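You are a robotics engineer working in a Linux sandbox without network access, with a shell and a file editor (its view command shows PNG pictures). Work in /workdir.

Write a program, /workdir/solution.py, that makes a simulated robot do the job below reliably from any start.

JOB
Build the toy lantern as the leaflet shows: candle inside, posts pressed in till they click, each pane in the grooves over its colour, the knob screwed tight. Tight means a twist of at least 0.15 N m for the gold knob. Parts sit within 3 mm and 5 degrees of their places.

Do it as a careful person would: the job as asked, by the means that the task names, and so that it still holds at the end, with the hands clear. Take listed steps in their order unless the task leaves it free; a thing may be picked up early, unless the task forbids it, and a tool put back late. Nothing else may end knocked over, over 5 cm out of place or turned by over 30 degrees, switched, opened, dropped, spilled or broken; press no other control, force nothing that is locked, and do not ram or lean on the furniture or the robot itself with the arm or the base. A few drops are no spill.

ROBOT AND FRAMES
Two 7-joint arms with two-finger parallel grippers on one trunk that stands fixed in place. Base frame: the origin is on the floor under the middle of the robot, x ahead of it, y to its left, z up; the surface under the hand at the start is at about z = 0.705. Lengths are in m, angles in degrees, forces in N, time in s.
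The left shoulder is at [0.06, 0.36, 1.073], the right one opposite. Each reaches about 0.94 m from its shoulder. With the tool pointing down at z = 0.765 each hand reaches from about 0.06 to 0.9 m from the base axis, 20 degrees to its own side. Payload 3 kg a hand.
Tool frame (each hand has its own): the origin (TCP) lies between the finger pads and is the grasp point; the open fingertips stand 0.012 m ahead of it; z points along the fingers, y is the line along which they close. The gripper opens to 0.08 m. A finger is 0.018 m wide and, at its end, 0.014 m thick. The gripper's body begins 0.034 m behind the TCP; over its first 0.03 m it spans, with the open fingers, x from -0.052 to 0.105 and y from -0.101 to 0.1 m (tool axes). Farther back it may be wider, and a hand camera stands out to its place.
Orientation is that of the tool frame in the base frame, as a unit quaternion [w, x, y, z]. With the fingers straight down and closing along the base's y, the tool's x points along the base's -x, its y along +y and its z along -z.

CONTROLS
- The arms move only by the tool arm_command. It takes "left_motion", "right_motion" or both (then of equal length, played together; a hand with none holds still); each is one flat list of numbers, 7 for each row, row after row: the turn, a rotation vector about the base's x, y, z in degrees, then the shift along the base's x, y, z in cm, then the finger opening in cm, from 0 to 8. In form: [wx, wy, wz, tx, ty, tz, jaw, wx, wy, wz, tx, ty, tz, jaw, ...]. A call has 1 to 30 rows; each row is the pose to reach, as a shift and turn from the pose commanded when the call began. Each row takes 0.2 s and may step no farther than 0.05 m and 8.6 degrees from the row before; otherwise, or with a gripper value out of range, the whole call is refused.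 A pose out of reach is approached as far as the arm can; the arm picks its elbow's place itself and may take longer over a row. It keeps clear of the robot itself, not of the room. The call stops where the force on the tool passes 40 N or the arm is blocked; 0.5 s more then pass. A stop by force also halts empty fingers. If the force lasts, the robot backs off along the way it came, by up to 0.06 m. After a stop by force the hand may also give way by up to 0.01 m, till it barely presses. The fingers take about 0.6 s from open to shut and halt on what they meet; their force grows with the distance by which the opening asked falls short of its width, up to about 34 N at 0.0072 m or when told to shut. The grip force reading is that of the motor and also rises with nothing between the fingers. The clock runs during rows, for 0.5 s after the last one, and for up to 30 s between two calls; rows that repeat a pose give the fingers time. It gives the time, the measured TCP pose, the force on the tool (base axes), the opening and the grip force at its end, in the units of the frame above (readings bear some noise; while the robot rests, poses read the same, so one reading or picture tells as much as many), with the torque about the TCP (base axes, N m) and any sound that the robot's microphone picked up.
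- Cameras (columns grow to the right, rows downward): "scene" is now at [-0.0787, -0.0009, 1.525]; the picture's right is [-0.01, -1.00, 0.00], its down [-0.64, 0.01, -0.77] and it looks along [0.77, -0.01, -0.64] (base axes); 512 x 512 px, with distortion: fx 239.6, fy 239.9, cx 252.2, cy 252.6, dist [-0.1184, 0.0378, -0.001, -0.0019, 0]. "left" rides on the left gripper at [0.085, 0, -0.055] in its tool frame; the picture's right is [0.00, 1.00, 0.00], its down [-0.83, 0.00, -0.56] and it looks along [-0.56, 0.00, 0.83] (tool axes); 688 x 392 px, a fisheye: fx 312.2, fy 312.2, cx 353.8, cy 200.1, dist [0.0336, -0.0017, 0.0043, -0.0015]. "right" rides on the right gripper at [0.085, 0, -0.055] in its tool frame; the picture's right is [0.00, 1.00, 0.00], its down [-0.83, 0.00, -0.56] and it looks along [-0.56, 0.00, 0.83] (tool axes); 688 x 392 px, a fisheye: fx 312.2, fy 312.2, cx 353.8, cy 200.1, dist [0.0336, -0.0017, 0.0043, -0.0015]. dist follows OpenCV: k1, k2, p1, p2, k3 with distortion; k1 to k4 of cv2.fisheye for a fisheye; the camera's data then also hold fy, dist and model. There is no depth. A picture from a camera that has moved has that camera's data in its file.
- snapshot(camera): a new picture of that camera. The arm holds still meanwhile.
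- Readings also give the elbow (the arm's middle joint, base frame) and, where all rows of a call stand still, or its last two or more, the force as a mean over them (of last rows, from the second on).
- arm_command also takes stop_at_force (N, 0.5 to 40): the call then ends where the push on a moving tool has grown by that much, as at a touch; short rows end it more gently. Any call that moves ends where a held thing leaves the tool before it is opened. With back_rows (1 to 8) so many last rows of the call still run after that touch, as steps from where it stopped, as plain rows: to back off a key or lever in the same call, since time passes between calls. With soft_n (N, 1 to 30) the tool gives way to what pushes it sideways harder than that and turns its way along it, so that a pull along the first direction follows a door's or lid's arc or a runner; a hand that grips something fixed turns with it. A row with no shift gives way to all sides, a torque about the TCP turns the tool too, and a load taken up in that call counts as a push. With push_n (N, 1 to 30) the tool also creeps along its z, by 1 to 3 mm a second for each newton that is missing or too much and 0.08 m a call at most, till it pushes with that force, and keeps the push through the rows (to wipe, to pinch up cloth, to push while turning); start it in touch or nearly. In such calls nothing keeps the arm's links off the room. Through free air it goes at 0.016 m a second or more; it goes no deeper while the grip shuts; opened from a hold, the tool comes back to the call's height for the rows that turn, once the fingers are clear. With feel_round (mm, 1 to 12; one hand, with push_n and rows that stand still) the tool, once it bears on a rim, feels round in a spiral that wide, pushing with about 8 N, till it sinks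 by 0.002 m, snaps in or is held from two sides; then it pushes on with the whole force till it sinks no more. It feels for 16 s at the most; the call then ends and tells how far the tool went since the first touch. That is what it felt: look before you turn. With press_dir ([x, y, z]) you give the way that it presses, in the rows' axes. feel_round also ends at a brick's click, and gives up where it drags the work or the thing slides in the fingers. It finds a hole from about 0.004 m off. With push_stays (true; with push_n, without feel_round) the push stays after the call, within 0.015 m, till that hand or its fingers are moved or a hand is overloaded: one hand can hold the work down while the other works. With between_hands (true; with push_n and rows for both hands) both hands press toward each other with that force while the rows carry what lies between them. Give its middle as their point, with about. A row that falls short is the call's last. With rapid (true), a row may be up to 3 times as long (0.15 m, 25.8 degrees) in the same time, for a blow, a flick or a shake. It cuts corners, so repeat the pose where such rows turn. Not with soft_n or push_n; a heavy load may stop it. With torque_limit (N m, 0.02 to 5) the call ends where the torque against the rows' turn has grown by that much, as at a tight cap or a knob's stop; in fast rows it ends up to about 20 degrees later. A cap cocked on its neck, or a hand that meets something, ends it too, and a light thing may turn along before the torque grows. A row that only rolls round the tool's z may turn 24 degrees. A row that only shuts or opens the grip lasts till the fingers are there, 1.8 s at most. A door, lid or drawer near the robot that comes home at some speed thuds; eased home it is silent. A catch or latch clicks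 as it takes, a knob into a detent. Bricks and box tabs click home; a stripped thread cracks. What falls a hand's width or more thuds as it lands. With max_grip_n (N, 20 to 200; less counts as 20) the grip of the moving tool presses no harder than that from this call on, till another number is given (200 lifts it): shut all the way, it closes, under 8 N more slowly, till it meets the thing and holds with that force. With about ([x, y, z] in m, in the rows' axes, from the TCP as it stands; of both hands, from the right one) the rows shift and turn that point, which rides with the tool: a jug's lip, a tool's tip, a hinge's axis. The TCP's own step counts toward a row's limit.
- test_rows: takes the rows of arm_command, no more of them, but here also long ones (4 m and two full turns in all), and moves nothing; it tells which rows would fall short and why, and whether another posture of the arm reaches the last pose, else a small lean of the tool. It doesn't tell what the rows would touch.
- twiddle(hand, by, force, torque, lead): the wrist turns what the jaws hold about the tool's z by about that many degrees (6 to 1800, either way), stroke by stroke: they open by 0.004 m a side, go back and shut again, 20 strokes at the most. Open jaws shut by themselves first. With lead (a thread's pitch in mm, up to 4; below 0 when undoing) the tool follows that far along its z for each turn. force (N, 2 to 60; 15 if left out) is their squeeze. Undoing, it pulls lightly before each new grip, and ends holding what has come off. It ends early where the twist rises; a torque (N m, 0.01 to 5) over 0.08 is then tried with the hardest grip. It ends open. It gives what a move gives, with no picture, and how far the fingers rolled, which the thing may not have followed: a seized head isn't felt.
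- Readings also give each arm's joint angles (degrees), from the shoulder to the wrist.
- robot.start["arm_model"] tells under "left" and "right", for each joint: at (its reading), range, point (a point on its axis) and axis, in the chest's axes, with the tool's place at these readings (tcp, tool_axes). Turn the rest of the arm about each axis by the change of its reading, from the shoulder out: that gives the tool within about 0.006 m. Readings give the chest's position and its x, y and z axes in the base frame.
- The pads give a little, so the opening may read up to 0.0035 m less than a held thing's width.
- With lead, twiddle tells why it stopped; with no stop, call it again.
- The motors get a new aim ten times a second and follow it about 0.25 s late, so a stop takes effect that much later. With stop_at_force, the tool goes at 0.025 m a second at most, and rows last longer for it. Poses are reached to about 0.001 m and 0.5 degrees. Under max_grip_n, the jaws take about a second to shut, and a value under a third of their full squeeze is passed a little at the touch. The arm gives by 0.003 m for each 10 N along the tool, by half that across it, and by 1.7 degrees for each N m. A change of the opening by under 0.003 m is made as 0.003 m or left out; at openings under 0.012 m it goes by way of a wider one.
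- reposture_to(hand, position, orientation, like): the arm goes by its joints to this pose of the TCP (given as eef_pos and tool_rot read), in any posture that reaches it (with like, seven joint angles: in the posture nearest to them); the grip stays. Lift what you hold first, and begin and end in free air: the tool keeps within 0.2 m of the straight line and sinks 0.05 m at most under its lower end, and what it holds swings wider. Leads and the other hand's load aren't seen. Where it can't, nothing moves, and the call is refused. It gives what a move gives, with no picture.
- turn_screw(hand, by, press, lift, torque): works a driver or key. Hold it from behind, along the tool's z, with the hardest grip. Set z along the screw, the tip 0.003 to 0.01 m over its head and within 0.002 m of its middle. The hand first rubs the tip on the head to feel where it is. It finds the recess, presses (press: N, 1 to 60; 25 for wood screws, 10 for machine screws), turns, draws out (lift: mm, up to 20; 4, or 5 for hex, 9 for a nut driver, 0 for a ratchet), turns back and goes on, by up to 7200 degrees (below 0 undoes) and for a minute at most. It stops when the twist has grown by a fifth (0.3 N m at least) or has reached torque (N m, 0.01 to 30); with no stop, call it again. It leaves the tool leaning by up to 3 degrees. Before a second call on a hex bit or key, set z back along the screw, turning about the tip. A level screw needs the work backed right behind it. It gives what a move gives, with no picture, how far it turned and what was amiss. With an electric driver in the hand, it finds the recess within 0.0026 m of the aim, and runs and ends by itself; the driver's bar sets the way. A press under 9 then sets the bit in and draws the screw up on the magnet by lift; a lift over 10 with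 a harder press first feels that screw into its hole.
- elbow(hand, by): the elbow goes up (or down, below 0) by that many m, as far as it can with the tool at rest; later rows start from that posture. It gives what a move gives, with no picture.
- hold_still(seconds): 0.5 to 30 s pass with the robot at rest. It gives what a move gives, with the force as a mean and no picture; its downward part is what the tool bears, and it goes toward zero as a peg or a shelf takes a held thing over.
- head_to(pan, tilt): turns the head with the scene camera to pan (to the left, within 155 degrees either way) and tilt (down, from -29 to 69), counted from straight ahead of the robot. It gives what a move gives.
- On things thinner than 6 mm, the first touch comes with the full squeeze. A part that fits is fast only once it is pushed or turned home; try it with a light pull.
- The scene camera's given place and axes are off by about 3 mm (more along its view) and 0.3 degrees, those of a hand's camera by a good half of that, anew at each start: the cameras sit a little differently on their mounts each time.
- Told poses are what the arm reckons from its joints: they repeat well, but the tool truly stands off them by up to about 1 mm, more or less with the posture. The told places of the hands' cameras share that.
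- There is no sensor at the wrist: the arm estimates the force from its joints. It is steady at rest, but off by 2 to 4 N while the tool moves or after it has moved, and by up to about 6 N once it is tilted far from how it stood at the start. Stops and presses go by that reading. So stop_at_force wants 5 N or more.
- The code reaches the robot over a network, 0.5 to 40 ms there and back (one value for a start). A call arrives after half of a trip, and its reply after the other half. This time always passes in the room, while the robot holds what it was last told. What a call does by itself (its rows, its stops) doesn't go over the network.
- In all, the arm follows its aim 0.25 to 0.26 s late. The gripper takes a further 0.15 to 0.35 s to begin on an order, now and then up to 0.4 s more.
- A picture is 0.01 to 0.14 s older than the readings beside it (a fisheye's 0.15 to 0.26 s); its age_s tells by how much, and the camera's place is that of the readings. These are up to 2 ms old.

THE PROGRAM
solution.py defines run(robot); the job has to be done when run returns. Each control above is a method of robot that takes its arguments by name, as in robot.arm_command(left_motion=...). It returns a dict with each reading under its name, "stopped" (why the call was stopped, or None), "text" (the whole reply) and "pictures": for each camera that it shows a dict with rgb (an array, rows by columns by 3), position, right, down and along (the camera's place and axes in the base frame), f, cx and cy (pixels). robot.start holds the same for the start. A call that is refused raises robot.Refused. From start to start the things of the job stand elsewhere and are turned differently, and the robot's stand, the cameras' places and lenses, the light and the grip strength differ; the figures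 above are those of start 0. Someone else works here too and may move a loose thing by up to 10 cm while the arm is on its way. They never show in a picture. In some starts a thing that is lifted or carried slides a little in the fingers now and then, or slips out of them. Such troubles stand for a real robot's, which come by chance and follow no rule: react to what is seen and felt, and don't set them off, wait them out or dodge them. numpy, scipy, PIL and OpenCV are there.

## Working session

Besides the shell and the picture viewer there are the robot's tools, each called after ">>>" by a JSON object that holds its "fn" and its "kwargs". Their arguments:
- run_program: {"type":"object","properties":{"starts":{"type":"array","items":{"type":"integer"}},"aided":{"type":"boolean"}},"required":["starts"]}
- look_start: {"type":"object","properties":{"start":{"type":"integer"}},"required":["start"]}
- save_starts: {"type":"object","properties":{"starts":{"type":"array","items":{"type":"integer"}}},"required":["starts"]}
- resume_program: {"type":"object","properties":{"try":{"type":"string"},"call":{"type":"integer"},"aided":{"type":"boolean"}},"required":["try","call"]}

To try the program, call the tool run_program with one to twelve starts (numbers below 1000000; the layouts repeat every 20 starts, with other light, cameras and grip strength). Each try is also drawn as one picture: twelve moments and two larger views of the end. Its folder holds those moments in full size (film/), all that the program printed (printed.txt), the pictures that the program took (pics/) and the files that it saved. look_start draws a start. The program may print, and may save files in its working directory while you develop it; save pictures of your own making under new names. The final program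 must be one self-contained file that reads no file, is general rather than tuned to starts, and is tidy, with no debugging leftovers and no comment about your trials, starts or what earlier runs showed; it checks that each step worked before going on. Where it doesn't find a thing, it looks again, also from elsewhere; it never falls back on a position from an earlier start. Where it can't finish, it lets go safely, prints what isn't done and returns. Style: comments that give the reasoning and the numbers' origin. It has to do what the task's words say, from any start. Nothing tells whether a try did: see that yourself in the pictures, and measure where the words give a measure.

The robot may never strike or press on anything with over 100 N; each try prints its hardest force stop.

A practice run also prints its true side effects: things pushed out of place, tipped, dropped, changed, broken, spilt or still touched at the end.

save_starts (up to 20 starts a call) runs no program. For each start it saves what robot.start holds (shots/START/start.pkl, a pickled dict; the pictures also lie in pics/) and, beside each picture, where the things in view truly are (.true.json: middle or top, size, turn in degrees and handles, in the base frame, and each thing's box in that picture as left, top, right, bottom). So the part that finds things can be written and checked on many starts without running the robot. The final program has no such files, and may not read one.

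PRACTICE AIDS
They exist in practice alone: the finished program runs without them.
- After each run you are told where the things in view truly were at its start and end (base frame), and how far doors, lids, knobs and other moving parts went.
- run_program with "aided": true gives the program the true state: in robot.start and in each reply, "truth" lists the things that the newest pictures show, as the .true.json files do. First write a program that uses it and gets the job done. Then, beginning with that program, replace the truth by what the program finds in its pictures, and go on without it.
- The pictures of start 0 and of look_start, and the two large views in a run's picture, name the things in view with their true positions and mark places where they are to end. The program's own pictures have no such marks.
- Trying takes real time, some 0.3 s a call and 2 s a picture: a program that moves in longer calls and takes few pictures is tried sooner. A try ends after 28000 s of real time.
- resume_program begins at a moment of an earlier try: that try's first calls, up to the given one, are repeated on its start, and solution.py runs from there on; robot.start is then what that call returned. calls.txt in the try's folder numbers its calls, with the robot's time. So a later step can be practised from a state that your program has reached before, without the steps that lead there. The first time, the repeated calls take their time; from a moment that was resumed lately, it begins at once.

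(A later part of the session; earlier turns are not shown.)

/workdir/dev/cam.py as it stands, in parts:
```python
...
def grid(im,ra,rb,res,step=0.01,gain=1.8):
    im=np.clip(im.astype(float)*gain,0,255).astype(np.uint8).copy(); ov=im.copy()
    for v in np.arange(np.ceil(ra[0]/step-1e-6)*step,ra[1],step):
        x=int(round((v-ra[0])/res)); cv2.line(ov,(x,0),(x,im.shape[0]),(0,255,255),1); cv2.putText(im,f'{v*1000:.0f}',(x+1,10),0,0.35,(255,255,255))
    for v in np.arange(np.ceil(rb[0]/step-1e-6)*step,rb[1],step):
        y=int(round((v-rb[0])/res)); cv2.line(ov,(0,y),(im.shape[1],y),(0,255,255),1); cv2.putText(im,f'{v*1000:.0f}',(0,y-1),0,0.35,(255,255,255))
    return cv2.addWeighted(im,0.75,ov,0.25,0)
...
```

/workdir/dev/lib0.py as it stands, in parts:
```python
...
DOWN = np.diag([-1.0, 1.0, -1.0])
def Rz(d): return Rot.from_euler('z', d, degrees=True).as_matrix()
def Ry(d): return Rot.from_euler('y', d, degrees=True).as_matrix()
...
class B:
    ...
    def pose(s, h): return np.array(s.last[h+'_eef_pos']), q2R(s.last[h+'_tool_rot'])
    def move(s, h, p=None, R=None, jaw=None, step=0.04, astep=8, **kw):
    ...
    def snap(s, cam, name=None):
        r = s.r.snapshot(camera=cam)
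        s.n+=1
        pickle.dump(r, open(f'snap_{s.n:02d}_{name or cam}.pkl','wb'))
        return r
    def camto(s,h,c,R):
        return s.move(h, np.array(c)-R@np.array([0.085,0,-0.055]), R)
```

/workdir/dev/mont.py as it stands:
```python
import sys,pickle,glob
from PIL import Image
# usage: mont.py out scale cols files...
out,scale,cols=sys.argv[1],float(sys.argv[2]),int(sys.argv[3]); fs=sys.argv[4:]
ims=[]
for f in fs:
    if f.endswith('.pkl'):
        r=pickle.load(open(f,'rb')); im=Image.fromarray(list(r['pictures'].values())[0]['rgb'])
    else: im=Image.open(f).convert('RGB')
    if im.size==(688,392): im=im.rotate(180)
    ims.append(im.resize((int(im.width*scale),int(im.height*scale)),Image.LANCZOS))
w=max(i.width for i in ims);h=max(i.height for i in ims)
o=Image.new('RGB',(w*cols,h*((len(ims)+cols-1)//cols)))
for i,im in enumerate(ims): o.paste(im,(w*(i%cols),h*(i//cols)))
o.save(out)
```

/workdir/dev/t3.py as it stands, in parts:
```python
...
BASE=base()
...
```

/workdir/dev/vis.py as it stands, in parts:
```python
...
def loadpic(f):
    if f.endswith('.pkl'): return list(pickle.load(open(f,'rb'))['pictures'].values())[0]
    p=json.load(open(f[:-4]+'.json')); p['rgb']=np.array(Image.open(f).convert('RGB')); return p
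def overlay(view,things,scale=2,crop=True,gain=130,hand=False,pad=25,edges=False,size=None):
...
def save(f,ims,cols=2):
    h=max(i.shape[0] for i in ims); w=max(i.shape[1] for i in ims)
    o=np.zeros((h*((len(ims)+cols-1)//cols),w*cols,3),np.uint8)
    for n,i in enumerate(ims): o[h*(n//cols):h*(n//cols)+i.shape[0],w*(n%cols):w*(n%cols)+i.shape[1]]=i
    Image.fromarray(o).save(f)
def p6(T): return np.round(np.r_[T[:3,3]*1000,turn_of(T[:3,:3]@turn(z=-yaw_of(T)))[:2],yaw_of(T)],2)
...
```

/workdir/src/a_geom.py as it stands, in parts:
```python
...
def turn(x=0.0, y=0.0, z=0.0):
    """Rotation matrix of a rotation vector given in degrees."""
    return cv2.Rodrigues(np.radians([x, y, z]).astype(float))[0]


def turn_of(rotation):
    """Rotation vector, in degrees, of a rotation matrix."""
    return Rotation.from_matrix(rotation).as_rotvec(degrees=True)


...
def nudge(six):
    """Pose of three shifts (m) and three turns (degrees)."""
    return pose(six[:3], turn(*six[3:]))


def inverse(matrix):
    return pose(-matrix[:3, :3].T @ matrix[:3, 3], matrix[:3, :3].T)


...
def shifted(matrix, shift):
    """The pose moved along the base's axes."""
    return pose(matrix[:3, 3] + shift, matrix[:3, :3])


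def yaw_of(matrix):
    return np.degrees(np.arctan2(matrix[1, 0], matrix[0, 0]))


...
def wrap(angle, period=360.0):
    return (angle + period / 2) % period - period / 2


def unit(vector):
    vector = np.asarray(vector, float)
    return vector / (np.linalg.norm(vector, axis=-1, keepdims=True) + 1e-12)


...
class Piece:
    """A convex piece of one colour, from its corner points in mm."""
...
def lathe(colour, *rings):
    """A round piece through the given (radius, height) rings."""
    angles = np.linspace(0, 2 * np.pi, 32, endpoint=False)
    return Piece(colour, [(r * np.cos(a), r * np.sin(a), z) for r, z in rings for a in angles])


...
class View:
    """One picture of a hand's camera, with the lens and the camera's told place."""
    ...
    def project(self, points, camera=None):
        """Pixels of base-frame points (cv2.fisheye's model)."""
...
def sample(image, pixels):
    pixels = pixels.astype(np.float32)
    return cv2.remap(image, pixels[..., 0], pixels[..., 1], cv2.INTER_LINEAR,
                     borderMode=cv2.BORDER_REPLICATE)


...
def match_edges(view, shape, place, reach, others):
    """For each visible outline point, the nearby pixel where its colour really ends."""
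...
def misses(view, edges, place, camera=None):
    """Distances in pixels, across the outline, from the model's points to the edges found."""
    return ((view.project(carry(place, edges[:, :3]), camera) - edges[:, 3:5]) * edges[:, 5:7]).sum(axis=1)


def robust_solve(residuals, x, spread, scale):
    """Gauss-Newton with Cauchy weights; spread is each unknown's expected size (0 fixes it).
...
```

```bash
cd /workdir; sed -i 's/004_start/005_start/; s/,(5,pose(\[.568,-.129,.729\],turn(z=-128)))//' dev/t3.py; cat >> dev/t3.py <<'E'
for f in sorted(glob.glob('runs/005_start2/snap*.pkl'))[1:14]:
    v=View(loadpic(f),0.08,np.zeros(6)); p,s=fit(BASE,g,[v],(10,10,10,0,0,5))
    print(f[-14:],p6(p),np.round(p6(v.tool@pose(rotation=DOWN)),2))
E
python3 dev/t3.py
```

```text
2 left all base [572.41 -70.27 729.44  -0.11  -0.03  92.17] mount [-0.26  0.74  1.85 -0.24  0.01 -0.03] rms 0.36 0.15
2 left rot base [572.51 -70.25 729.3   -0.06  -0.01  92.11] mount [-0.52  0.91  2.01 -0.14  0.06  0.05] rms 0.36 0.14
2 left rot45 base [572.35 -70.28 729.27  -0.05   0.05  92.12] mount [-0.5   1.09  2.06 -0.11  0.05  0.05] rms 0.34 0.14
    [572.48 -70.18 729.57   0.     0.    92.14] 0.99 [572.47 -70.12 729.58  -0.43   0.02  92.07] [572.3 -69.9 871.2  -0.   -0.   -0. ]
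    [572.25 -70.32 729.49   0.     0.    92.22] 1.0 [572.23 -70.32 729.56  -0.16   0.    92.19] [572.5 -70.2 869.2  -0.1  -0.2  44.9]
    [572.61 -70.16 729.47   0.     0.    92.2 ] 1.0 [572.6  -70.19 729.56  -0.15  -0.1   92.18] [573.  -70.4 870.    0.2  -0.1  89.8]
    [572.43 -70.07 729.3    0.     0.    92.2 ] 0.99 [572.45 -70.03 729.25  -0.23  -0.08  92.16] [573.1 -69.9 869.8   0.2  -0.1  -0.1]
    [572.32 -70.29 729.33   0.     0.    92.15] 0.99 [572.35 -70.3  729.21  -0.23  -0.01  92.13] [571.8 -70.1 870.1   0.1  -0.  -44.8]
    [572.52 -70.44 729.48   0.     0.    92.14] 0.98 [572.58 -70.46 729.39  -0.25   0.37  92.09] [572.9 -70.2 869.5  -0.    0.2 -89.6]
    [572.4  -70.38 729.26   0.     0.    92.18] 1.0 [572.42 -70.37 729.15  -0.15  -0.11  92.17] [603.2 -30.7 870.3  -0.2   0.    0.1]
    [572.49 -70.23 729.26   0.     0.    92.2 ] 1.0 [572.5  -70.23 729.25  -0.02  -0.04  92.18] [ 542.4 -110.3  869.4    0.2   -0.1   -0.2]
    [572.38 -70.4  729.54   0.     0.    92.18] 0.99 [572.4  -70.36 729.51  -0.14  -0.08  92.16] [571.9 -70.9 830.3  -0.2   0.   -0.3]
    [572.49 -70.42 728.97   0.     0.    92.19] 0.99 [572.48 -70.39 729.06  -0.35   0.14  92.15] [573.  -70.  949.9   0.2  -0.3   0.3]
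2 right all base [573.35 -70.6  729.55  -0.17  -0.1   92.06] mount [ 1.16  0.25  2.67 -0.31  0.24 -0.09] rms 0.38 0.14
2 right rot base [573.3  -70.59 729.51  -0.07  -0.04  91.91] mount [ 1.5   1.04  2.75 -0.1   0.13  0.05] rms 0.37 0.15
2 right rot45 base [573.4  -70.71 729.43  -0.14   0.01  91.9 ] mount [ 1.29  1.01  2.93 -0.12  0.15  0.07] rms 0.33 0.13
    [573.2  -70.73 729.69   0.     0.    92.08] 1.0 [573.21 -70.71 729.63  -0.13  -0.15  92.06] [573.1 -70.  869.9  -0.    0.    0.4]
    [573.28 -70.7  729.48   0.     0.    92.11] 0.99 [573.26 -70.68 729.54  -0.32  -0.12  92.07] [573.4 -69.9 869.8  -0.2  -0.1  45.1]
    [573.33 -70.47 729.45   0.     0.    92.12] 1.0 [573.3  -70.46 729.4    0.09  -0.18  92.09] [573.  -69.4 869.6   0.1   0.1  89.9]
    [573.12 -70.6  729.6    0.     0.    92.08] 0.98 [573.16 -70.56 729.46  -0.34  -0.19  92.03] [573.3 -70.3 870.    0.2  -0.   -0.2]
    [573.34 -70.5  729.75   0.     0.    92.11] 0.98 [573.37 -70.5  729.69  -0.26   0.1   92.06] [573.7 -70.9 869.8  -0.1   0.1 -44.7]
    [573.34 -70.54 729.56   0.     0.    92.07] 0.98 [573.38 -70.58 729.45  -0.26   0.24  92.02] [573.3 -70.3 869.6  -0.   -0.2 -89.9]
    [573.45 -70.45 729.6    0.     0.    92.06] 0.99 [573.48 -70.45 729.38  -0.4   -0.2   92.02] [603.3 -30.2 870.1  -0.3  -0.3   0. ]
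    [573.42 -70.6  729.6    0.     0.    92.06] 1.0 [573.48 -70.56 729.47  -0.21  -0.2   92.  ] [ 543.2 -109.7  870.3   -0.1    0.     0. ]
    [573.35 -70.7  729.81   0.     0.    92.04] 0.99 [573.39 -70.67 729.73  -0.18  -0.13  92.01] [574.  -71.2 829.6  -0.1   0.   -0. ]
    [573.4  -70.74 729.53   0.     0.    92.05] 0.98 [573.4  -70.72 729.57  -0.51   0.11  91.99] [573.7 -70.3 949.7  -0.1   0.    0. ]
ap_02_set0.pkl [570.54 -71.76 729.82   0.     0.    92.41] [572.78 -70.11 868.96  -0.15  -0.21  45.12]
ap_03_set1.pkl [570.37 -71.82 730.05   0.     0.    92.18] [572.53 -70.16 869.17  -0.15  -0.21  44.88]
ap_04_set2.pkl [570.39 -71.8  730.09   0.     0.    92.13] [572.53 -70.16 869.16  -0.15  -0.2   44.88]
05_calleft.pkl [570.36 -71.85 730.11   0.     0.    92.17] [572.52 -70.16 869.16  -0.14  -0.2   44.88]
ap_06_set0.pkl [571.11 -73.78 729.47   0.     0.    91.84] [572.56 -70.84 870.05   0.17  -0.06  89.86]
ap_07_set1.pkl [572.36 -72.61 730.2    0.     0.    92.14] [573.   -70.4  870.01   0.21  -0.11  89.8 ]
ap_08_set2.pkl [572.34 -72.61 730.13   0.     0.    92.16] [573.   -70.4  870.01   0.21  -0.11  89.8 ]
09_calleft.pkl [572.34 -72.57 730.11   0.     0.    92.17] [573.   -70.4  870.01   0.21  -0.11  89.8 ]
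10_calleft.pkl [570.01 -69.82 729.94   0.     0.    92.16] [573.1  -69.94 869.75   0.2   -0.1   -0.09]
ap_11_set0.pkl [569.87 -69.45 729.59   0.     0.    91.55] [571.64 -70.43 869.75   0.13   0.01 -45.05]
ap_12_set1.pkl [570.77 -68.36 729.95   0.     0.    92.14] [571.81 -70.11 870.11   0.12  -0.03 -44.82]
ap_13_set2.pkl [570.77 -68.36 729.96   0.     0.    92.14] [571.81 -70.11 870.1    0.12  -0.02 -44.83]
14_calleft.pkl [570.79 -68.41 729.95   0.     0.    92.12] [571.81 -70.11 870.1    0.12  -0.02 -44.82]
```

```bash
cd /workdir
cat dev/lib0.py > solution.py; cat >> solution.py <<'E'
def run(robot):
    b=B(robot)
    T={o['name']:np.array(o['centre']) for o in robot.start['truth']}
    def S(h,n):
        robot.hold_still(seconds=0.6); b.snap(h,n)
    def around(h,n,c,lst):
        c=np.array(c)
        for yaw,tilt,d in lst:
            R=Rz(yaw)@Ry(tilt)@DOWN
            b.camto(h,c-d*(R@np.array([-0.56,0,0.83])),R); S(h,n)
        b.move(h,[c[0],c[1],0.98],DOWN)
    b.move('right',[0.5,-0.4,1.0],DOWN)
    b.move('left',[0.539,0.251,0.9],DOWN)
    around('left','knob',T['gold knob'],[(0,0,0.12),(0,-20,0.15),(-40,0,0.15)])
    b.move('left',[0.379,0.085,0.9],DOWN)
    around('left','bead',T['green lantern bead'],[(0,0,0.12),(0,-20,0.15),(-60,0,0.15)])
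    b.move('left',[0.449,-0.179,0.95],DOWN)
    around('left','candle',T['toy candle'],[(0,0,0.16),(-20,-20,0.18),(-60,0,0.18)])
    b.move('left',[0.617,0.142,0.98],DOWN)
    around('left','post',[0.617,0.142,0.79],[(0,0,0.16),(0,-20,0.17),(40,0,0.16)])
    b.move('left',[0.5,0.3,1.0],DOWN)
    around('right','round',T['round lantern roof'],[(0,0,0.19),(60,0,0.15),(90,-20,0.15)])
    around('right','roof',T['square lantern roof'],[(0,0,0.17),(0,-20,0.18),(45,0,0.17),(90,-25,0.19)])
    around('right','pane',[0.454,-0.304,0.77],[(0,0,0.17),(-45,0,0.17),(-90,0,0.16)])
    # pick the roof and show it
    b.move('right',[0.484,-0.447,0.9],DOWN,jaw=0.03)
    b.move('right',[0.484,-0.447,0.785],DOWN,step=0.02)
    r=b.move('right',jaw=0); print(r['right_grip_width'],r['right_grip_force'],r['right_ft_force'])
    b.move('right',[0.484,-0.447,1.0],DOWN,step=0.02)
    r=robot.hold_still(seconds=1); print(r['right_grip_width'],r['right_grip_force'],r['right_ft_force'])
    S('right','heldroof')
    b.move('right',[0.62,-0.2,1.2],DOWN)
    b.move('left',[0.55,0.1,1.0],Rz(-80)@Ry(-70)@DOWN)
    b.move('left',[0.6,-0.05,1.02],Rz(-80)@Ry(-95)@DOWN)
    S('left','under')
    b.move('left',[0.6,-0.12,1.04],Rz(-80)@Ry(-115)@DOWN)
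    S('left','under')
E
```

```text
(no output)
```

>>> {"fn": "run_program", "kwargs": {"starts": [2], "aided": true}}

```text
start 2: the program ran to its end; ended at 109 s after 94 calls; force stops 1, the hardest at 40 N; side effects: lantern roof is still touched; picture: runs/006_start2/film.png
truly, at the start (base frame, m): lantern base middle [0.573, -0.07, 0.72], turned 92.0 degrees; toy candle middle [0.449, -0.179, 0.729], turned 127.0 degrees; red picture pane middle [0.634, -0.308, 0.759], turned -91.0 degrees; yellow picture pane middle [0.574, -0.307, 0.759], turned -91.0 degrees; yellow picture pane middle [0.454, -0.304, 0.759], turned -91.0 degrees; red picture pane middle [0.514, -0.305, 0.759], turned -91.0 degrees; square lantern roof middle [0.484, -0.447, 0.758], turned -91.0 degrees; green lantern bead middle [0.379, 0.085, 0.713], turned -78.0 degrees; round lantern roof middle [0.623, -0.475, 0.724], turned 40.0 degrees; lantern post middle [0.61, 0.261, 0.774], turned -86.0 degrees; lantern post middle [0.613, 0.202, 0.774], turned -86.0 degrees; lantern post middle [0.617, 0.142, 0.774], turned -86.0 degrees; lantern post middle [0.621, 0.082, 0.774], turned -86.0 degrees; gold knob middle [0.539, 0.251, 0.721], turned -130.0 degrees; tray of lantern posts middle [0.555, 0.168, 0.715], turned -86.0 degrees; lantern leaflet middle [0.883, 0.089, 0.838], turned -80.0 degrees
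truly, at the end (base frame, m): lantern base middle [0.573, -0.07, 0.72], turned 92.0 degrees; toy candle middle [0.449, -0.179, 0.729], turned 127.0 degrees; red picture pane middle [0.634, -0.308, 0.759], turned -91.0 degrees; yellow picture pane middle [0.574, -0.307, 0.759], turned -91.0 degrees; yellow picture pane middle [0.454, -0.304, 0.759], turned -91.0 degrees; red picture pane middle [0.514, -0.305, 0.759], turned -91.0 degrees; square lantern roof middle [0.62, -0.2, 1.174], turned -91.0 degrees; green lantern bead middle [0.379, 0.085, 0.713], turned -78.0 degrees; round lantern roof middle [0.623, -0.474, 0.724], turned 40.0 degrees; lantern post middle [0.61, 0.261, 0.774], turned -86.0 degrees; lantern post middle [0.613, 0.202, 0.774], turned -86.0 degrees; lantern post middle [0.617, 0.142, 0.774], turned -86.0 degrees; lantern post middle [0.621, 0.082, 0.774], turned -86.0 degrees; gold knob middle [0.539, 0.251, 0.721], turned -130.0 degrees; blue stacking ring middle [0.735, -0.27, 0.714], turned -90.0 degrees; green stacking ring middle [0.815, -0.215, 0.714], turned -90.0 degrees
truly, parts that move: top grey drawer slides from 0 (shut) to 296 (open) mm: 0 at the start, 0 to 0 on the way, 0 at the end; left birch drawer slides from 0 (shut) to 304 (open) mm: 0 at the start, 0 to 0 on the way, 0 at the end; middle birch drawer slides from 0 (shut) to 304 (open) mm: 0 at the start, 0 to 0 on the way, 0 at the end
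0.0079 31.2 [-1.1, 0.4, 0.1]
0.0079 31.6 [0.4, 0.6, -1.4]
```

```bash
cd /workdir; ls runs/006*/ | tr '\n' ' '; python3 dev/mont.py pics/a.png 1.0 2 runs/006_start2/snap_2*.pkl
```

```text
calls.txt film film.png pics printed.txt snap_01_knob.pkl snap_02_knob.pkl snap_03_knob.pkl snap_04_bead.pkl snap_05_bead.pkl snap_06_bead.pkl snap_07_candle.pkl snap_08_candle.pkl snap_09_candle.pkl snap_10_post.pkl snap_11_post.pkl snap_12_post.pkl snap_13_round.pkl snap_14_round.pkl snap_15_round.pkl snap_16_roof.pkl snap_17_roof.pkl snap_18_roof.pkl snap_19_roof.pkl snap_20_pane.pkl snap_21_pane.pkl snap_22_pane.pkl snap_23_heldroof.pkl snap_24_under.pkl snap_25_under.pkl solution.py 
```

View /workdir/pics/a.png

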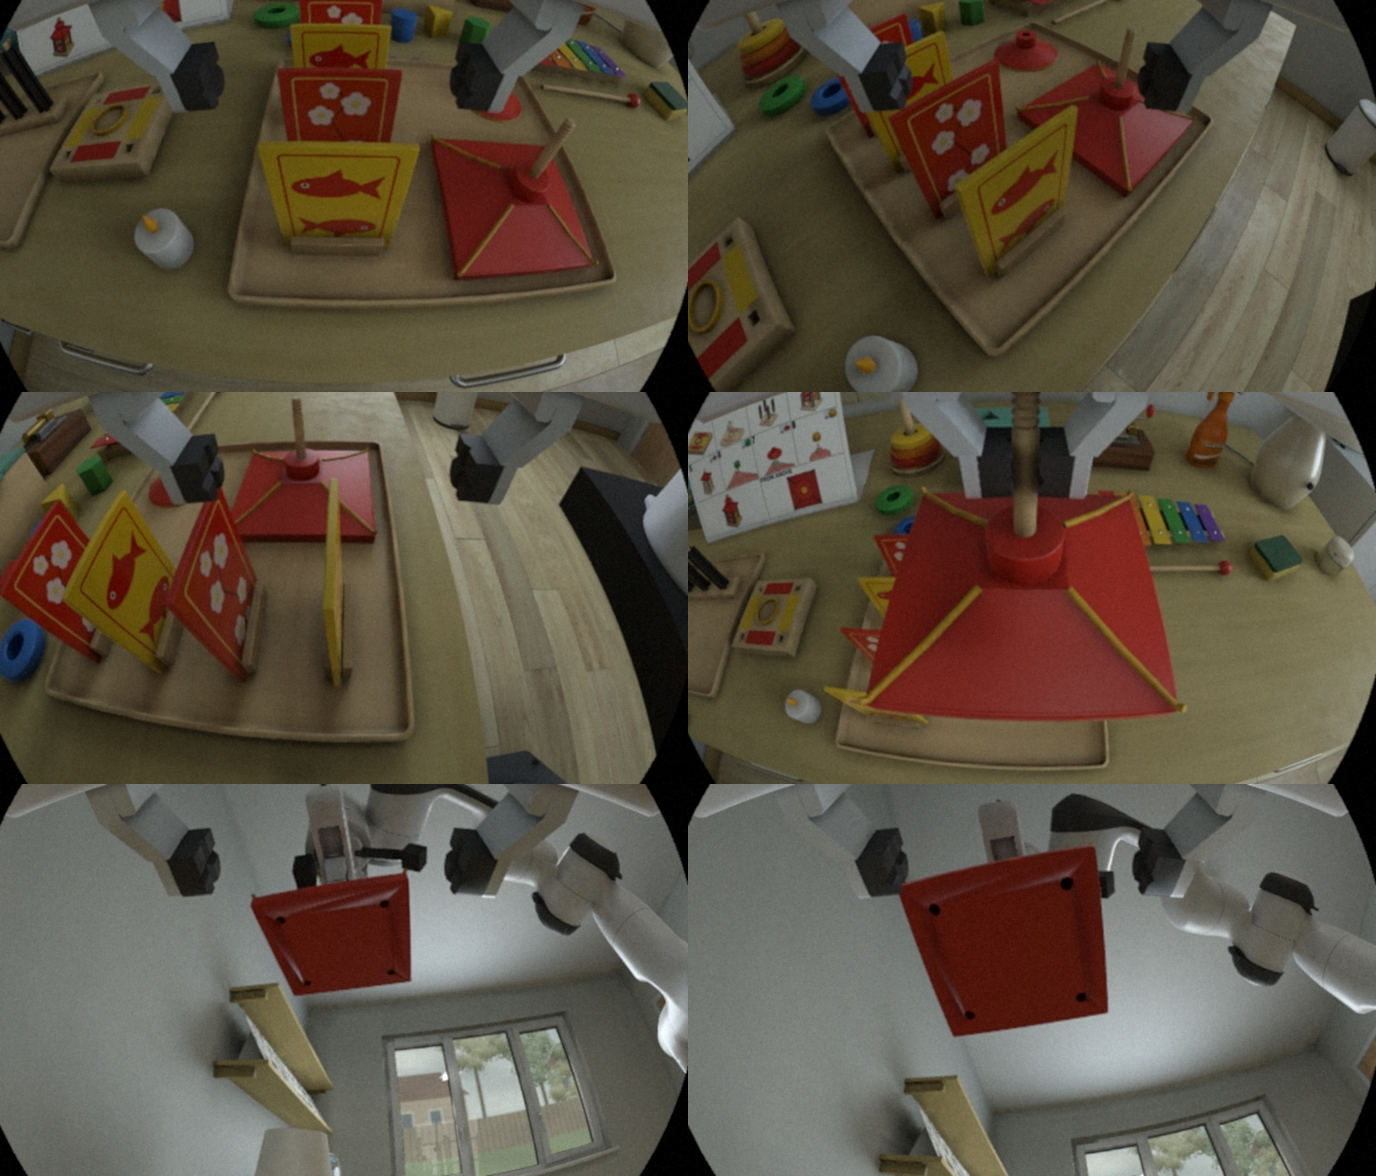

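```bash
cd /workdir; grep -n -i -B1 -A1 "stop\|force" runs/006_start2/calls.txt | cut -c1-300; cat > dev/t4.py <<'E'
import sys; sys.path.insert(0,'dev')
from vis import *
M={'left':np.array([-0.4e-3,0.9e-3,2e-3,-.14,.05,.03]),'right':np.array([1.3e-3,.8e-3,2.8e-3,-.15,.15,0])}
def views(n,h): return [View(loadpic(f),0.08,M[h]) for f in sorted(glob.glob(f'runs/006_start2/snap*_{n}.pkl'))]
def side(v,c,w,z0,z1,res):
    d=unit((v.eye-c)*[1,1,0]); a=np.cross(UP,d)
    us=np.arange(-w,w,res); zs=np.arange(z1,z0,-res)
    P=c+us[None,:,None]*a+zs[:,None,None]*UP
    im=np.clip(sample(v.rgb,v.project(P))**0.8*150,0,255).astype(np.uint8)
    from cam import grid
    return grid(im,(-w,w),(-z1,-z0),res,0.005 if w<0.03 else 0.01,1)
ims=[]
for n,h,c,w,z1,i in [('knob','left',[.5385,.251,.710],.02,.03,1),('bead','left',[.3785,.085,.705],.02,.03,1),('candle','left',[.4485,-.179,.705],.029,.052,1),('round','right',[.623,-.475,.71],.045,.05,2),('roof','right',[.484,-.447,.71],.06,.105,3),('roof','right',[.484,-.447,.77],.02,.04,3)]:
    ims.append(side(views(n,h)[i],np.array(c),w,z1-2*w,z1,2*w/450))
save('pics/a.png',ims,3)
E
python3 dev/t4.py
```

```text
(no output)
```

View /workdir/pics/a.png

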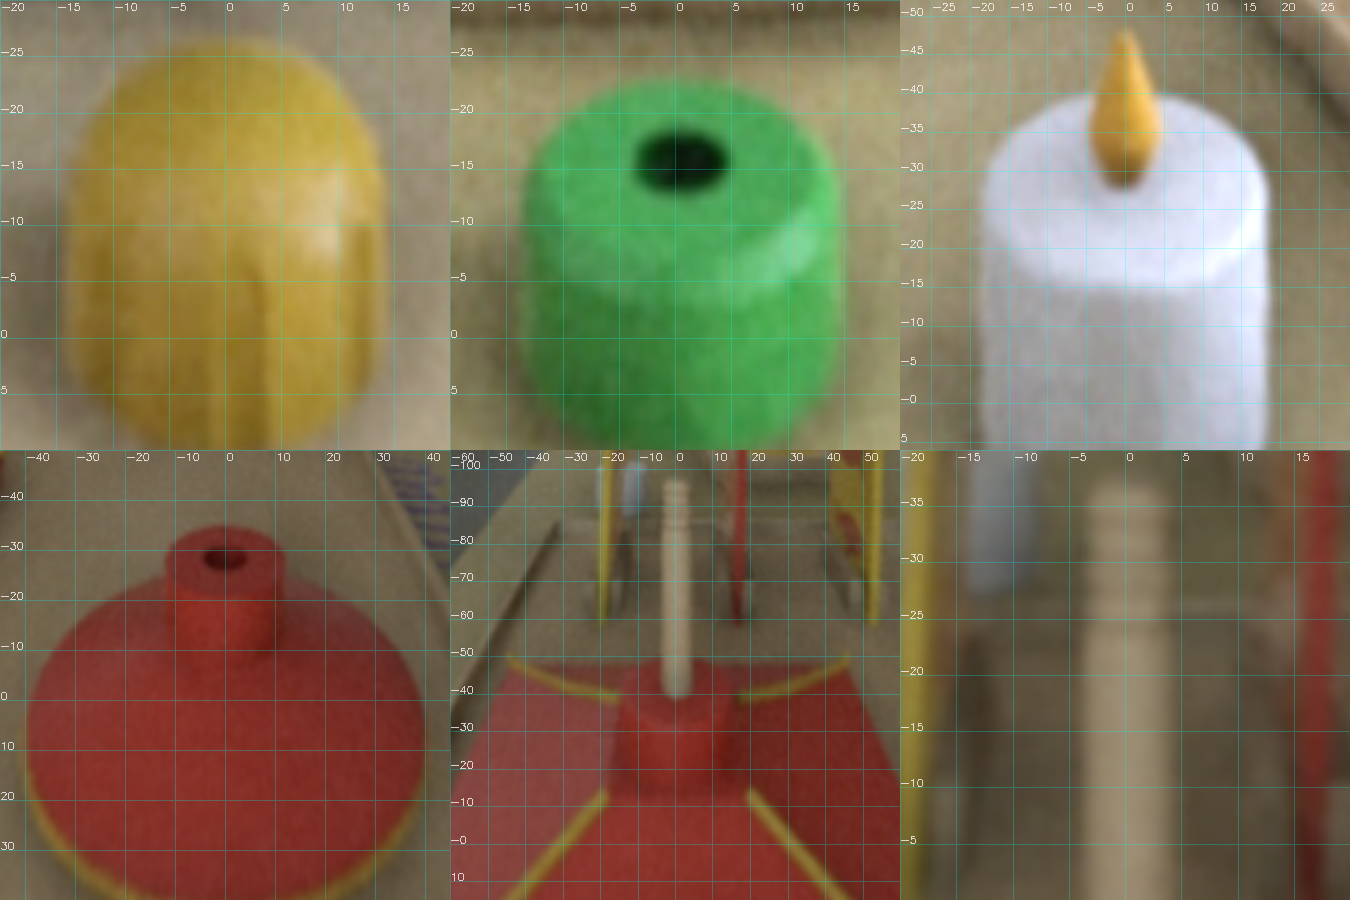

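```bash
cd /workdir; awk '{print $1,$2,$4}' runs/006_start2/calls.txt | sed -n 48,72p | tr '\n' ';'; echo; cat > dev/t5.py <<'E'
import sys; sys.path.insert(0,'dev')
from vis import *
M={'left':np.array([-0.4e-3,0.9e-3,2e-3,-.14,.05,.03]),'right':np.array([1.3e-3,.8e-3,2.8e-3,-.15,.15,0])}
def views(n,h,run='006'): return [View(loadpic(f),0.08,M[h]) for f in sorted(glob.glob(f'runs/{run}_start2/snap*_{n}.pkl'))]
def signed(v,shape,place):
    # per-piece residuals
    e=match_edges(v,shape,place,2.5,()); g=e[:,7]>0
    r=misses(v,e[g],place); return np.sum(np.log1p((r/0.5)**2))+(~g).sum()*np.log1p(25), len(e)
def dims(name,make,p0,V,guess,spread,step=0.5):
    p=np.array(p0,float)
    def cost(p,pl):
        S=make(*p); pl,_=fit(S,pl,V,spread,(3,2))
        c=[signed(v,S,pl) for v in V]; return sum(a for a,b in c)/sum(b for a,b in c),pl
    pl,_=fit(make(*p),guess,V,spread); c,pl=cost(p,pl)
    for st in (step*2,step,step,step/2):
        for k in range(len(p)):
            for s in (1,-1):
                ok=False
                for _ in range(3):
                    q=p.copy(); q[k]+=s*st; c2,pl2=cost(q,pl)
                    if c2<c-1e-3: p,c,pl,ok=q,c2,pl2,True
                    else: break
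                if ok: break
    S=make(*p); pl,sc=fit(S,pl,V,spread)
    print(name,np.round(p,2),'pose',p6(pl),'cost',round(c,2),'share',round(sc,2),flush=True)
    return [overlay(v,[(S,pl)],size=340,pad=10) for v in V[:2]]
ims=[]
R=(10,10,0,0,0,0)
ims+=dims('knob',lambda r,h1,r2,h2,r3,h3:[lathe('yellow',(r,0),(r,h1),(r2,h2),(r3,h3))],[13.7,13,11,19,5,23],views('knob','left'),pose([.5385,.251,.710]),R)
ims+=dims('bead',lambda r,c,h:[lathe('green',(r-c,0),(r,c),(r,h-c),(r-c,h))],[14,2,16],views('bead','left'),pose([.3785,.085,.705]),R)
ims+=dims('candle',lambda r,h,c:[lathe('white',(r,0),(r,h-c),(r-c,h)),lathe('yellow',(2.5,28),(4.3,34),(0.5,48))],[18,28,1],views('candle','left'),pose([.4485,-.179,.705]),R)
ims+=dims('round',lambda r,z,z2,r2,h:[lathe('red',(r,z),(r2,z2)),lathe('red',(r2,z2),(r2,h))],[38,2,16,11.5,28],views('round','right'),pose([.623,-.475,.710]),R)
ims+=dims('roof',lambda w,e,z2,r2,h:[Piece('red',[(a*s,b*s,z) for a in(-1,1) for b in(-1,1) for s,z in((w,0),(w,e),(15,z2))]),lathe('red',(r2,z2),(r2,h)),lathe('wood',(4,h),(4,97))],[60,8,28,15,42],views('roof','right'),pose([.484,-.447,.710],turn(z=-91)),(10,10,0,0,0,3))
ims+=dims('post',lambda w,z0,z1:[box('black',(-w,w),(-w,w),(z0,z1))],[9,0,100],views('post','left'),pose([.617,.142,.726],turn(z=-86)),(10,10,0,1,1,3))
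save('pics/a.png',ims,4)
E
time python3 dev/t5.py
```

```text
48 52.8 hold_still;49 52.9 snapshot;50 55.0 arm_command;51 56.1 hold_still;52 56.1 snapshot;53 57.8 arm_command;54 58.9 hold_still;55 58.9 snapshot;56 62.1 arm_command;57 63.8 arm_command;58 64.9 hold_still;59 64.9 snapshot;60 67.0 arm_command;61 68.2 hold_still;62 68.2 snapshot;63 70.2 arm_command;64 71.3 hold_still;65 71.3 snapshot;66 73.2 arm_command;67 74.4 hold_still;68 74.4 snapshot;69 77.3 arm_command;70 79.0 arm_command;71 80.1 hold_still;72 80.1 snapshot;
knob [13.7 14.  11.  19.   3.  23. ] pose [539.63 250.86 710.     0.     0.     0.  ] cost 1.13 share 0.74
bead [14.    2.   15.75] pose [378.14  84.68 705.     0.     0.     0.  ] cost 0.68 share 0.93
candle [18.   29.75  1.25] pose [ 448.29 -178.91  705.      0.      0.      0.  ] cost 0.73 share 0.9
round [38.    3.25 18.5  12.25 28.25] pose [ 622.97 -475.03  710.      0.      0.      0.  ] cost 0.32 share 0.99
roof [62.  10.  31.5 15.5 41.5] pose [ 484.57 -447.6   710.      0.      0.    -91.25] cost 1.25 share 0.73
post [ 8.75  0.   99.5 ] pose [616.77 141.38 726.    -0.14   0.02 -86.03] cost 0.75 share 0.87
real	0m7.396s
user	0m7.259s
sys	0m0.103s
```

View /workdir/pics/a.png

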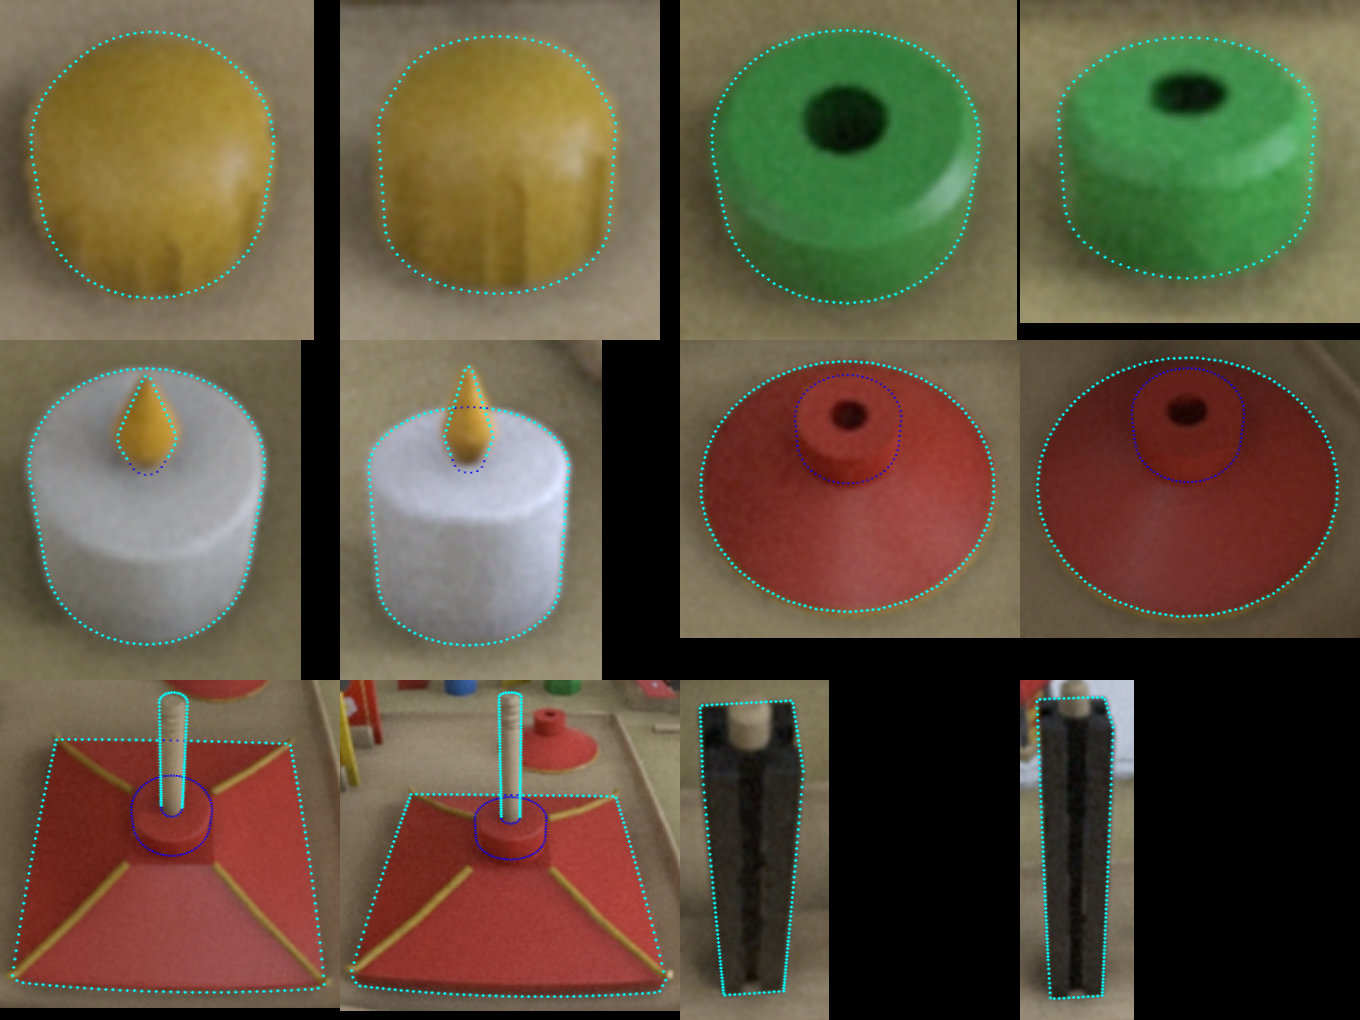

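```bash
cd /workdir; df -h . | tail -1
cat > src/b_parts.py <<'E'


# ---------------------------------------------------------------- the parts
# Sizes in mm, measured in calibrated close-up pictures. Each part's origin is the middle of the
# face that it stands on (the base's: of its top face), with z up.

TABLE_Z = 0.705
TRAY_Z = TABLE_Z + 5 * MM
BASE_Z = TABLE_Z + 24 * MM
RACK_Z = TABLE_Z + 21 * MM
POST_OFFSET = 42 * MM  # of the sockets and of the panes' places from the base's middle
CORNERS = [(-1, -1), (1, -1), (1, 1), (-1, 1)]

BASE = [piece for s in (-1, 1) for piece in (box("red", (-30, 30), (s * 31, s * 53), (0, 0.01)),
                                             box("yellow", (s * 31, s * 53), (-30, 30), (0, 0.01)))]
CANDLE = [lathe("white", (18, 0), (18, 28.5), (16.7, 29.7)), lathe("yellow", (2.5, 30), (4.6, 35), (0.5, 48))]
POST = [box("black", (-8.8, 8.8), (-8.8, 8.8), (0.2, 99.8)), lathe(None, (3.5, 100), (3.5, 108))]
PANE = [box("pane", (-36.5, 36.5), (-2, 2), (0, 98))]
ROOF = [Piece("red", [(a * r, b * r, z) for a, b in CORNERS for r, z in ((62, 0), (62, 10), (15, 30))]),
        lathe("red", (15, 30), (15, 42)), lathe(None, (4, 42), (4, 97))]
BEAD = [lathe("green", (12, 0), (14, 2), (14, 14), (12, 16))]
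ROUND_ROOF = [lathe("red", (38, 3), (12, 18)), lathe("red", (12, 18), (12, 28))]
KNOB = [lathe("yellow", (13.8, 0), (13.8, 14), (11, 19), (7.5, 21.5), (3, 23))]
E
cat > src/c_hand.py <<'E'


# ---------------------------------------------------------------- moving

class Hand:
    """One arm with its gripper and camera. Poses are the tool's, in the base frame."""

    def __init__(self, robot, name):
        self.robot, self.name = robot, name
        self.side = 1 if name == "left" else -1
        self.mount = np.zeros(6)  # how the camera truly sits against its told place
        self.jaw = 0.08
        self.take_in(robot.start)

    def take_in(self, reply):
        w, x, y, z = reply[self.name + "_tool_rot"]
        self.now = pose(reply[self.name + "_eef_pos"], Rotation.from_quat([x, y, z, w]).as_matrix())
        self.force = np.array(reply[self.name + "_ft_force"])
        self.width = reply[self.name + "_grip_width"]
        self.reply = reply
        return reply

    def yaw(self, tool):
        """The tool's turn about the vertical (0: camera toward the robot), without a jump in
        the last joint's range, whose middle lies some 70 degrees toward the arm's own side."""
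        middle = -70 * self.side
        return middle + wrap(yaw_of(tool[:3, :3] @ DOWN) - middle)

    def play(self, poses, **options):
        """One arm_command through these poses, a row each."""
        rows = []
        for each in poses:
            rows += [*turn_of(each[:3, :3] @ self.now[:3, :3].T),
                     *(100 * (each[:3, 3] - self.now[:3, 3])), 100 * self.jaw]
        motion = {self.name + "_motion": [round(float(value), 4) for value in rows]}
        return self.take_in(self.robot.arm_command(**motion, **options))

    def go(self, *targets, step=0.04, rest=0, **options):
        """Straight lines through the targets, then so many rows at rest."""
        poses, last = [], self.now
        for target in targets:
            swing = self.yaw(target) - self.yaw(last)
            lean = turn_of((turn(z=swing) @ last[:3, :3]).T @ target[:3, :3])
            shift = target[:3, 3] - last[:3, 3]
            count = int(np.ceil(max(np.linalg.norm(shift) / step, (abs(swing) + np.linalg.norm(lean)) / 8, 1)))
            poses += [pose(last[:3, 3] + s * shift, turn(z=s * swing) @ last[:3, :3] @ turn(*(s * lean)))
                      for s in np.arange(1, count + 1) / count]
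            last = target
        poses += [last] * rest
        # A call takes 30 rows, and its turns must stay well under 180 degrees.
        for chunk in np.array_split(np.array(poses), (len(poses) + 19) // 20):
            reply = self.play(chunk, **options)
            if reply["stopped"]:
                break
        return reply

    def set_jaw(self, opening, **options):
        self.jaw = opening
        return self.play([self.now], **options)

    def look(self):
        picture = self.robot.snapshot(camera=self.name)["pictures"][self.name]
        view = View(picture, self.width, self.mount)
        self.now = view.tool  # told ten times finer than in the readings
        return view


def tool_at(position, yaw):
    return pose(position, turn(z=yaw) @ DOWN)


def calibrate(hand, views, base):
    """Find how the hand's camera really sits, from views of the base with the tool turned.

    The cameras sit about 2 mm and 0.2 degrees off; the base lies level on the table."""
    edges = []
    for view in views:
        place, _ = fit(BASE, base, [view], (10, 10, 5, 1, 1, 5))
        found = match_edges(view, BASE, place, 2, ())
        edges.append(found[found[:, 7] > 0])
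    base = pose([*base[:2, 3], BASE_Z], turn(z=yaw_of(base)))

    def residuals(x):
        return np.concatenate([misses(view, each, base @ nudge(x[:6]), view.told @ nudge(x[6:]))
                               for view, each in zip(views, edges)])

    x = np.zeros(12)
    spread = np.array([10 * MM, 10 * MM, 0.7 * MM, 0.1, 0.1, 5, 2 * MM, 2 * MM, 2 * MM, 0.2, 0.2, 0.2])
    for scale in (5, 1, 0.5):
        x = robust_solve(residuals, x, spread, scale)
    hand.mount = x[6:]
    return base @ nudge(x[:6])
E
cat > dev/hooks.py <<'E'


# ======== dev hooks
import time as _time
from PIL import Image as _Image
_log = open('log.txt', 'w')
_state = {'n': 0, 'pic': 0, 't': 0, 'calls': 0}
def LOG(*a):
    _log.write(' '.join(str(x) for x in a) + '\n'); _log.flush()
np.set_printoptions(suppress=True, linewidth=200)
def p6(T):
    R = T[:3, :3] if T[2, 2] > -0.5 else T[:3, :3] @ DOWN
    return np.round(np.r_[T[:3, 3]*1000, turn_of(R @ turn(z=-yaw_of(R)))[:2], yaw_of(R)], 1).tolist()
_take_in = Hand.take_in
_known = ('t:', 'left_', 'right_', 'left joints', 'right joints', 'chest', 'head pan')
def _take(self, reply):
    r = _take_in(self, reply)
    _state['calls'] += 1
    extra = [l for l in reply['text'].split('\n') if l and not l.startswith(_known)]
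    LOG(f"  c{_state['calls']-2} t{reply['t']:.0f}", self.name[0], p6(self.now), 'F', reply[self.name+'_ft_force'], 'Tz', reply[self.name+'_torque'][2], 'w', round(self.width*1000, 1), 'g', reply[self.name+'_grip_force'], reply['stopped'] or '', extra or '')
    return r
Hand.take_in = _take
_look = Hand.look
def _lk(self):
    v = _look(self); _state['pic'] += 1; _state['calls'] += 1; v.number = _state['pic']
    import json
    with open('views.txt', 'a') as f: f.write(json.dumps([v.number, self.name, self.width, list(self.mount)]) + '\n')
    return v
Hand.look = _lk
E
cat > dev/build.sh <<'E'
#!/bin/bash
cd /workdir
if [ "$1" = final ]; then cat src/*.py > solution.py; else cat src/*.py dev/hooks.py $1 > solution.py; fi
python3 -m py_compile solution.py
E
chmod +x dev/build.sh
cat > dev/e1.py <<'E'
def run(robot):
    L,R=Hand(robot,'left'),Hand(robot,'right')
    T=robot.start['truth']
    def tr(n): return [pose([*o['centre'][:2],o['foot_top_z'][0]],turn(z=o['yaw'])) for o in T if o['name']==n]
    base=shifted(tr('lantern base')[0],[0,0,0.024])
    def travel(h,target,z=0.96,**kw):
        a=h.now.copy(); a[2,3]=max(z,a[2,3]); b=target.copy(); b[2,3]=max(z,b[2,3])
        return h.go(a,b,target,**kw)
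    def trim(h,target,tol=0.3*MM):
        for k in range(4):
            h.go(target,rest=2)
            if np.linalg.norm((h.now-target)[:2,3])<tol: break
    def cal(h):
        V=[]
        for y in (0,-45,45):
            if y==0: travel(h,tool_at(base[:3,3]+[0,0,0.14],y),rest=3)
            else: h.go(tool_at(base[:3,3]+[0,0,0.14],y),rest=3)
            V.append(h.look())
        b=calibrate(h,V,base); LOG('cal',p6(b),h.mount); return b
    def near(y,period,to): return to+wrap(y-to,period)
    R.go(tool_at([0.5,-0.42,1.0],0))
    cal(R); travel(R,tool_at([0.5,-0.42,1.0],0))
    base=cal(L)
    def pick(h,shape,place,height,yaw,opening,spread,top,lift=0.04):
        h.jaw=0.08
        travel(h,tool_at(place[:3,3]+[0,0,top+0.035],yaw),rest=3)
        v=h.look(); place,s=fit(shape,place,[v],spread); LOG('seen',p6(place),s)
        if spread[5]: yaw=near(yaw_of(place),90,yaw)
        h.jaw=opening
        g=tool_at(place[:3,3]+[0,0,height],yaw)
        h.go(shifted(g,[0,0,top-height+0.02]),rest=2)
        h.go(g,step=0.015,rest=1)
        h.set_jaw(0)
        grip=inverse(h.now)@place
        h.go(shifted(h.now,[0,0,lift]),step=0.01,rest=3)
        v=h.look(); p,s=fit(shape,v.tool@grip,[v],(3,1,3,1,3,1)); LOG('held',p6(grip),p6(inverse(v.tool)@p),s)
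        return inverse(v.tool)@p
    placed=[]
    def place(h,shape,grip,rel,yaw,period,entry,zt,spread=(3,1,3,1,3,1)):
        nonlocal base
        def target():
            want=base@rel
            t=want@inverse(grip)
            k=near(h.yaw(t),period,yaw)-h.yaw(t)
            return want@pose(rotation=turn(z=k))@inverse(grip)
        travel(h,shifted(target(),[0,0,entry+0.008]),z=zt,rest=3)
        v=h.look(); p,s=fit(shape,v.tool@grip,[v],spread,others=[(q,base@r) for sh,r in placed for q in sh]); grip=inverse(v.tool)@p
        base,s2=fit(BASE,base,[v],(5,5,1,0,0,3),others=[(q,p) for q in shape]+[(q,base@r) for sh,r in placed for q in sh])
        base=pose(base[:3,3],turn(z=yaw_of(base)))
        LOG('hover',p6(grip),s,'base',p6(base),s2)
        t=target(); LOG('target',p6(t))
        trim(h,shifted(t,[0,0,entry+0.002]))
        h.go(shifted(t,[0,0,-0.003]),step=0.002,stop_at_force=6)
        LOG('left to go',(h.now[2,3]-t[2,3])*1000)
        return t
    g=pick(L,CANDLE,tr('toy candle')[0],0.022,0,0.06,(10,10,0,0,0,0),0.048)
    t=place(L,CANDLE,g,pose(),0,1e-3,0.006,0.96,(3,1,3,1,3,0))
    L.set_jaw(0.05); placed.append((CANDLE,pose()))
    for post,c in zip(sorted(tr('lantern post'),key=lambda p:p[1,3]),CORNERS):
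        post=shifted(post,[0,0,0.012])
        g=pick(L,POST,post,0.088,0,0.034,(10,10,1,1,1,5),0.108)
        rel=pose([c[0]*0.042,c[1]*0.042,0])
        t=place(L,POST,g,rel,-10,90,0.012,0.96)
        if L.now[2,3]-t[2,3]>0.009:
            L.play([L.now]*3,push_n=10,feel_round=3)
            LOG('left to go',(L.now[2,3]-t[2,3])*1000)
        for f in (10,20,30):
            L.play([L.now]*10,push_n=f)
            LOG('push',f,'left to go',(L.now[2,3]-t[2,3])*1000)
            if 'click' in L.reply['text']: break
        L.set_jaw(0.034); placed.append((POST,rel))
        L.go(shifted(L.now,[0,0,0.06]),rest=3); L.look()
    travel(L,tool_at([0.5,0.35,1.0],0))
E
dev/build.sh dev/e1.py
```

```text
/dev/vda        252G  1.6G   80G   2% /
```

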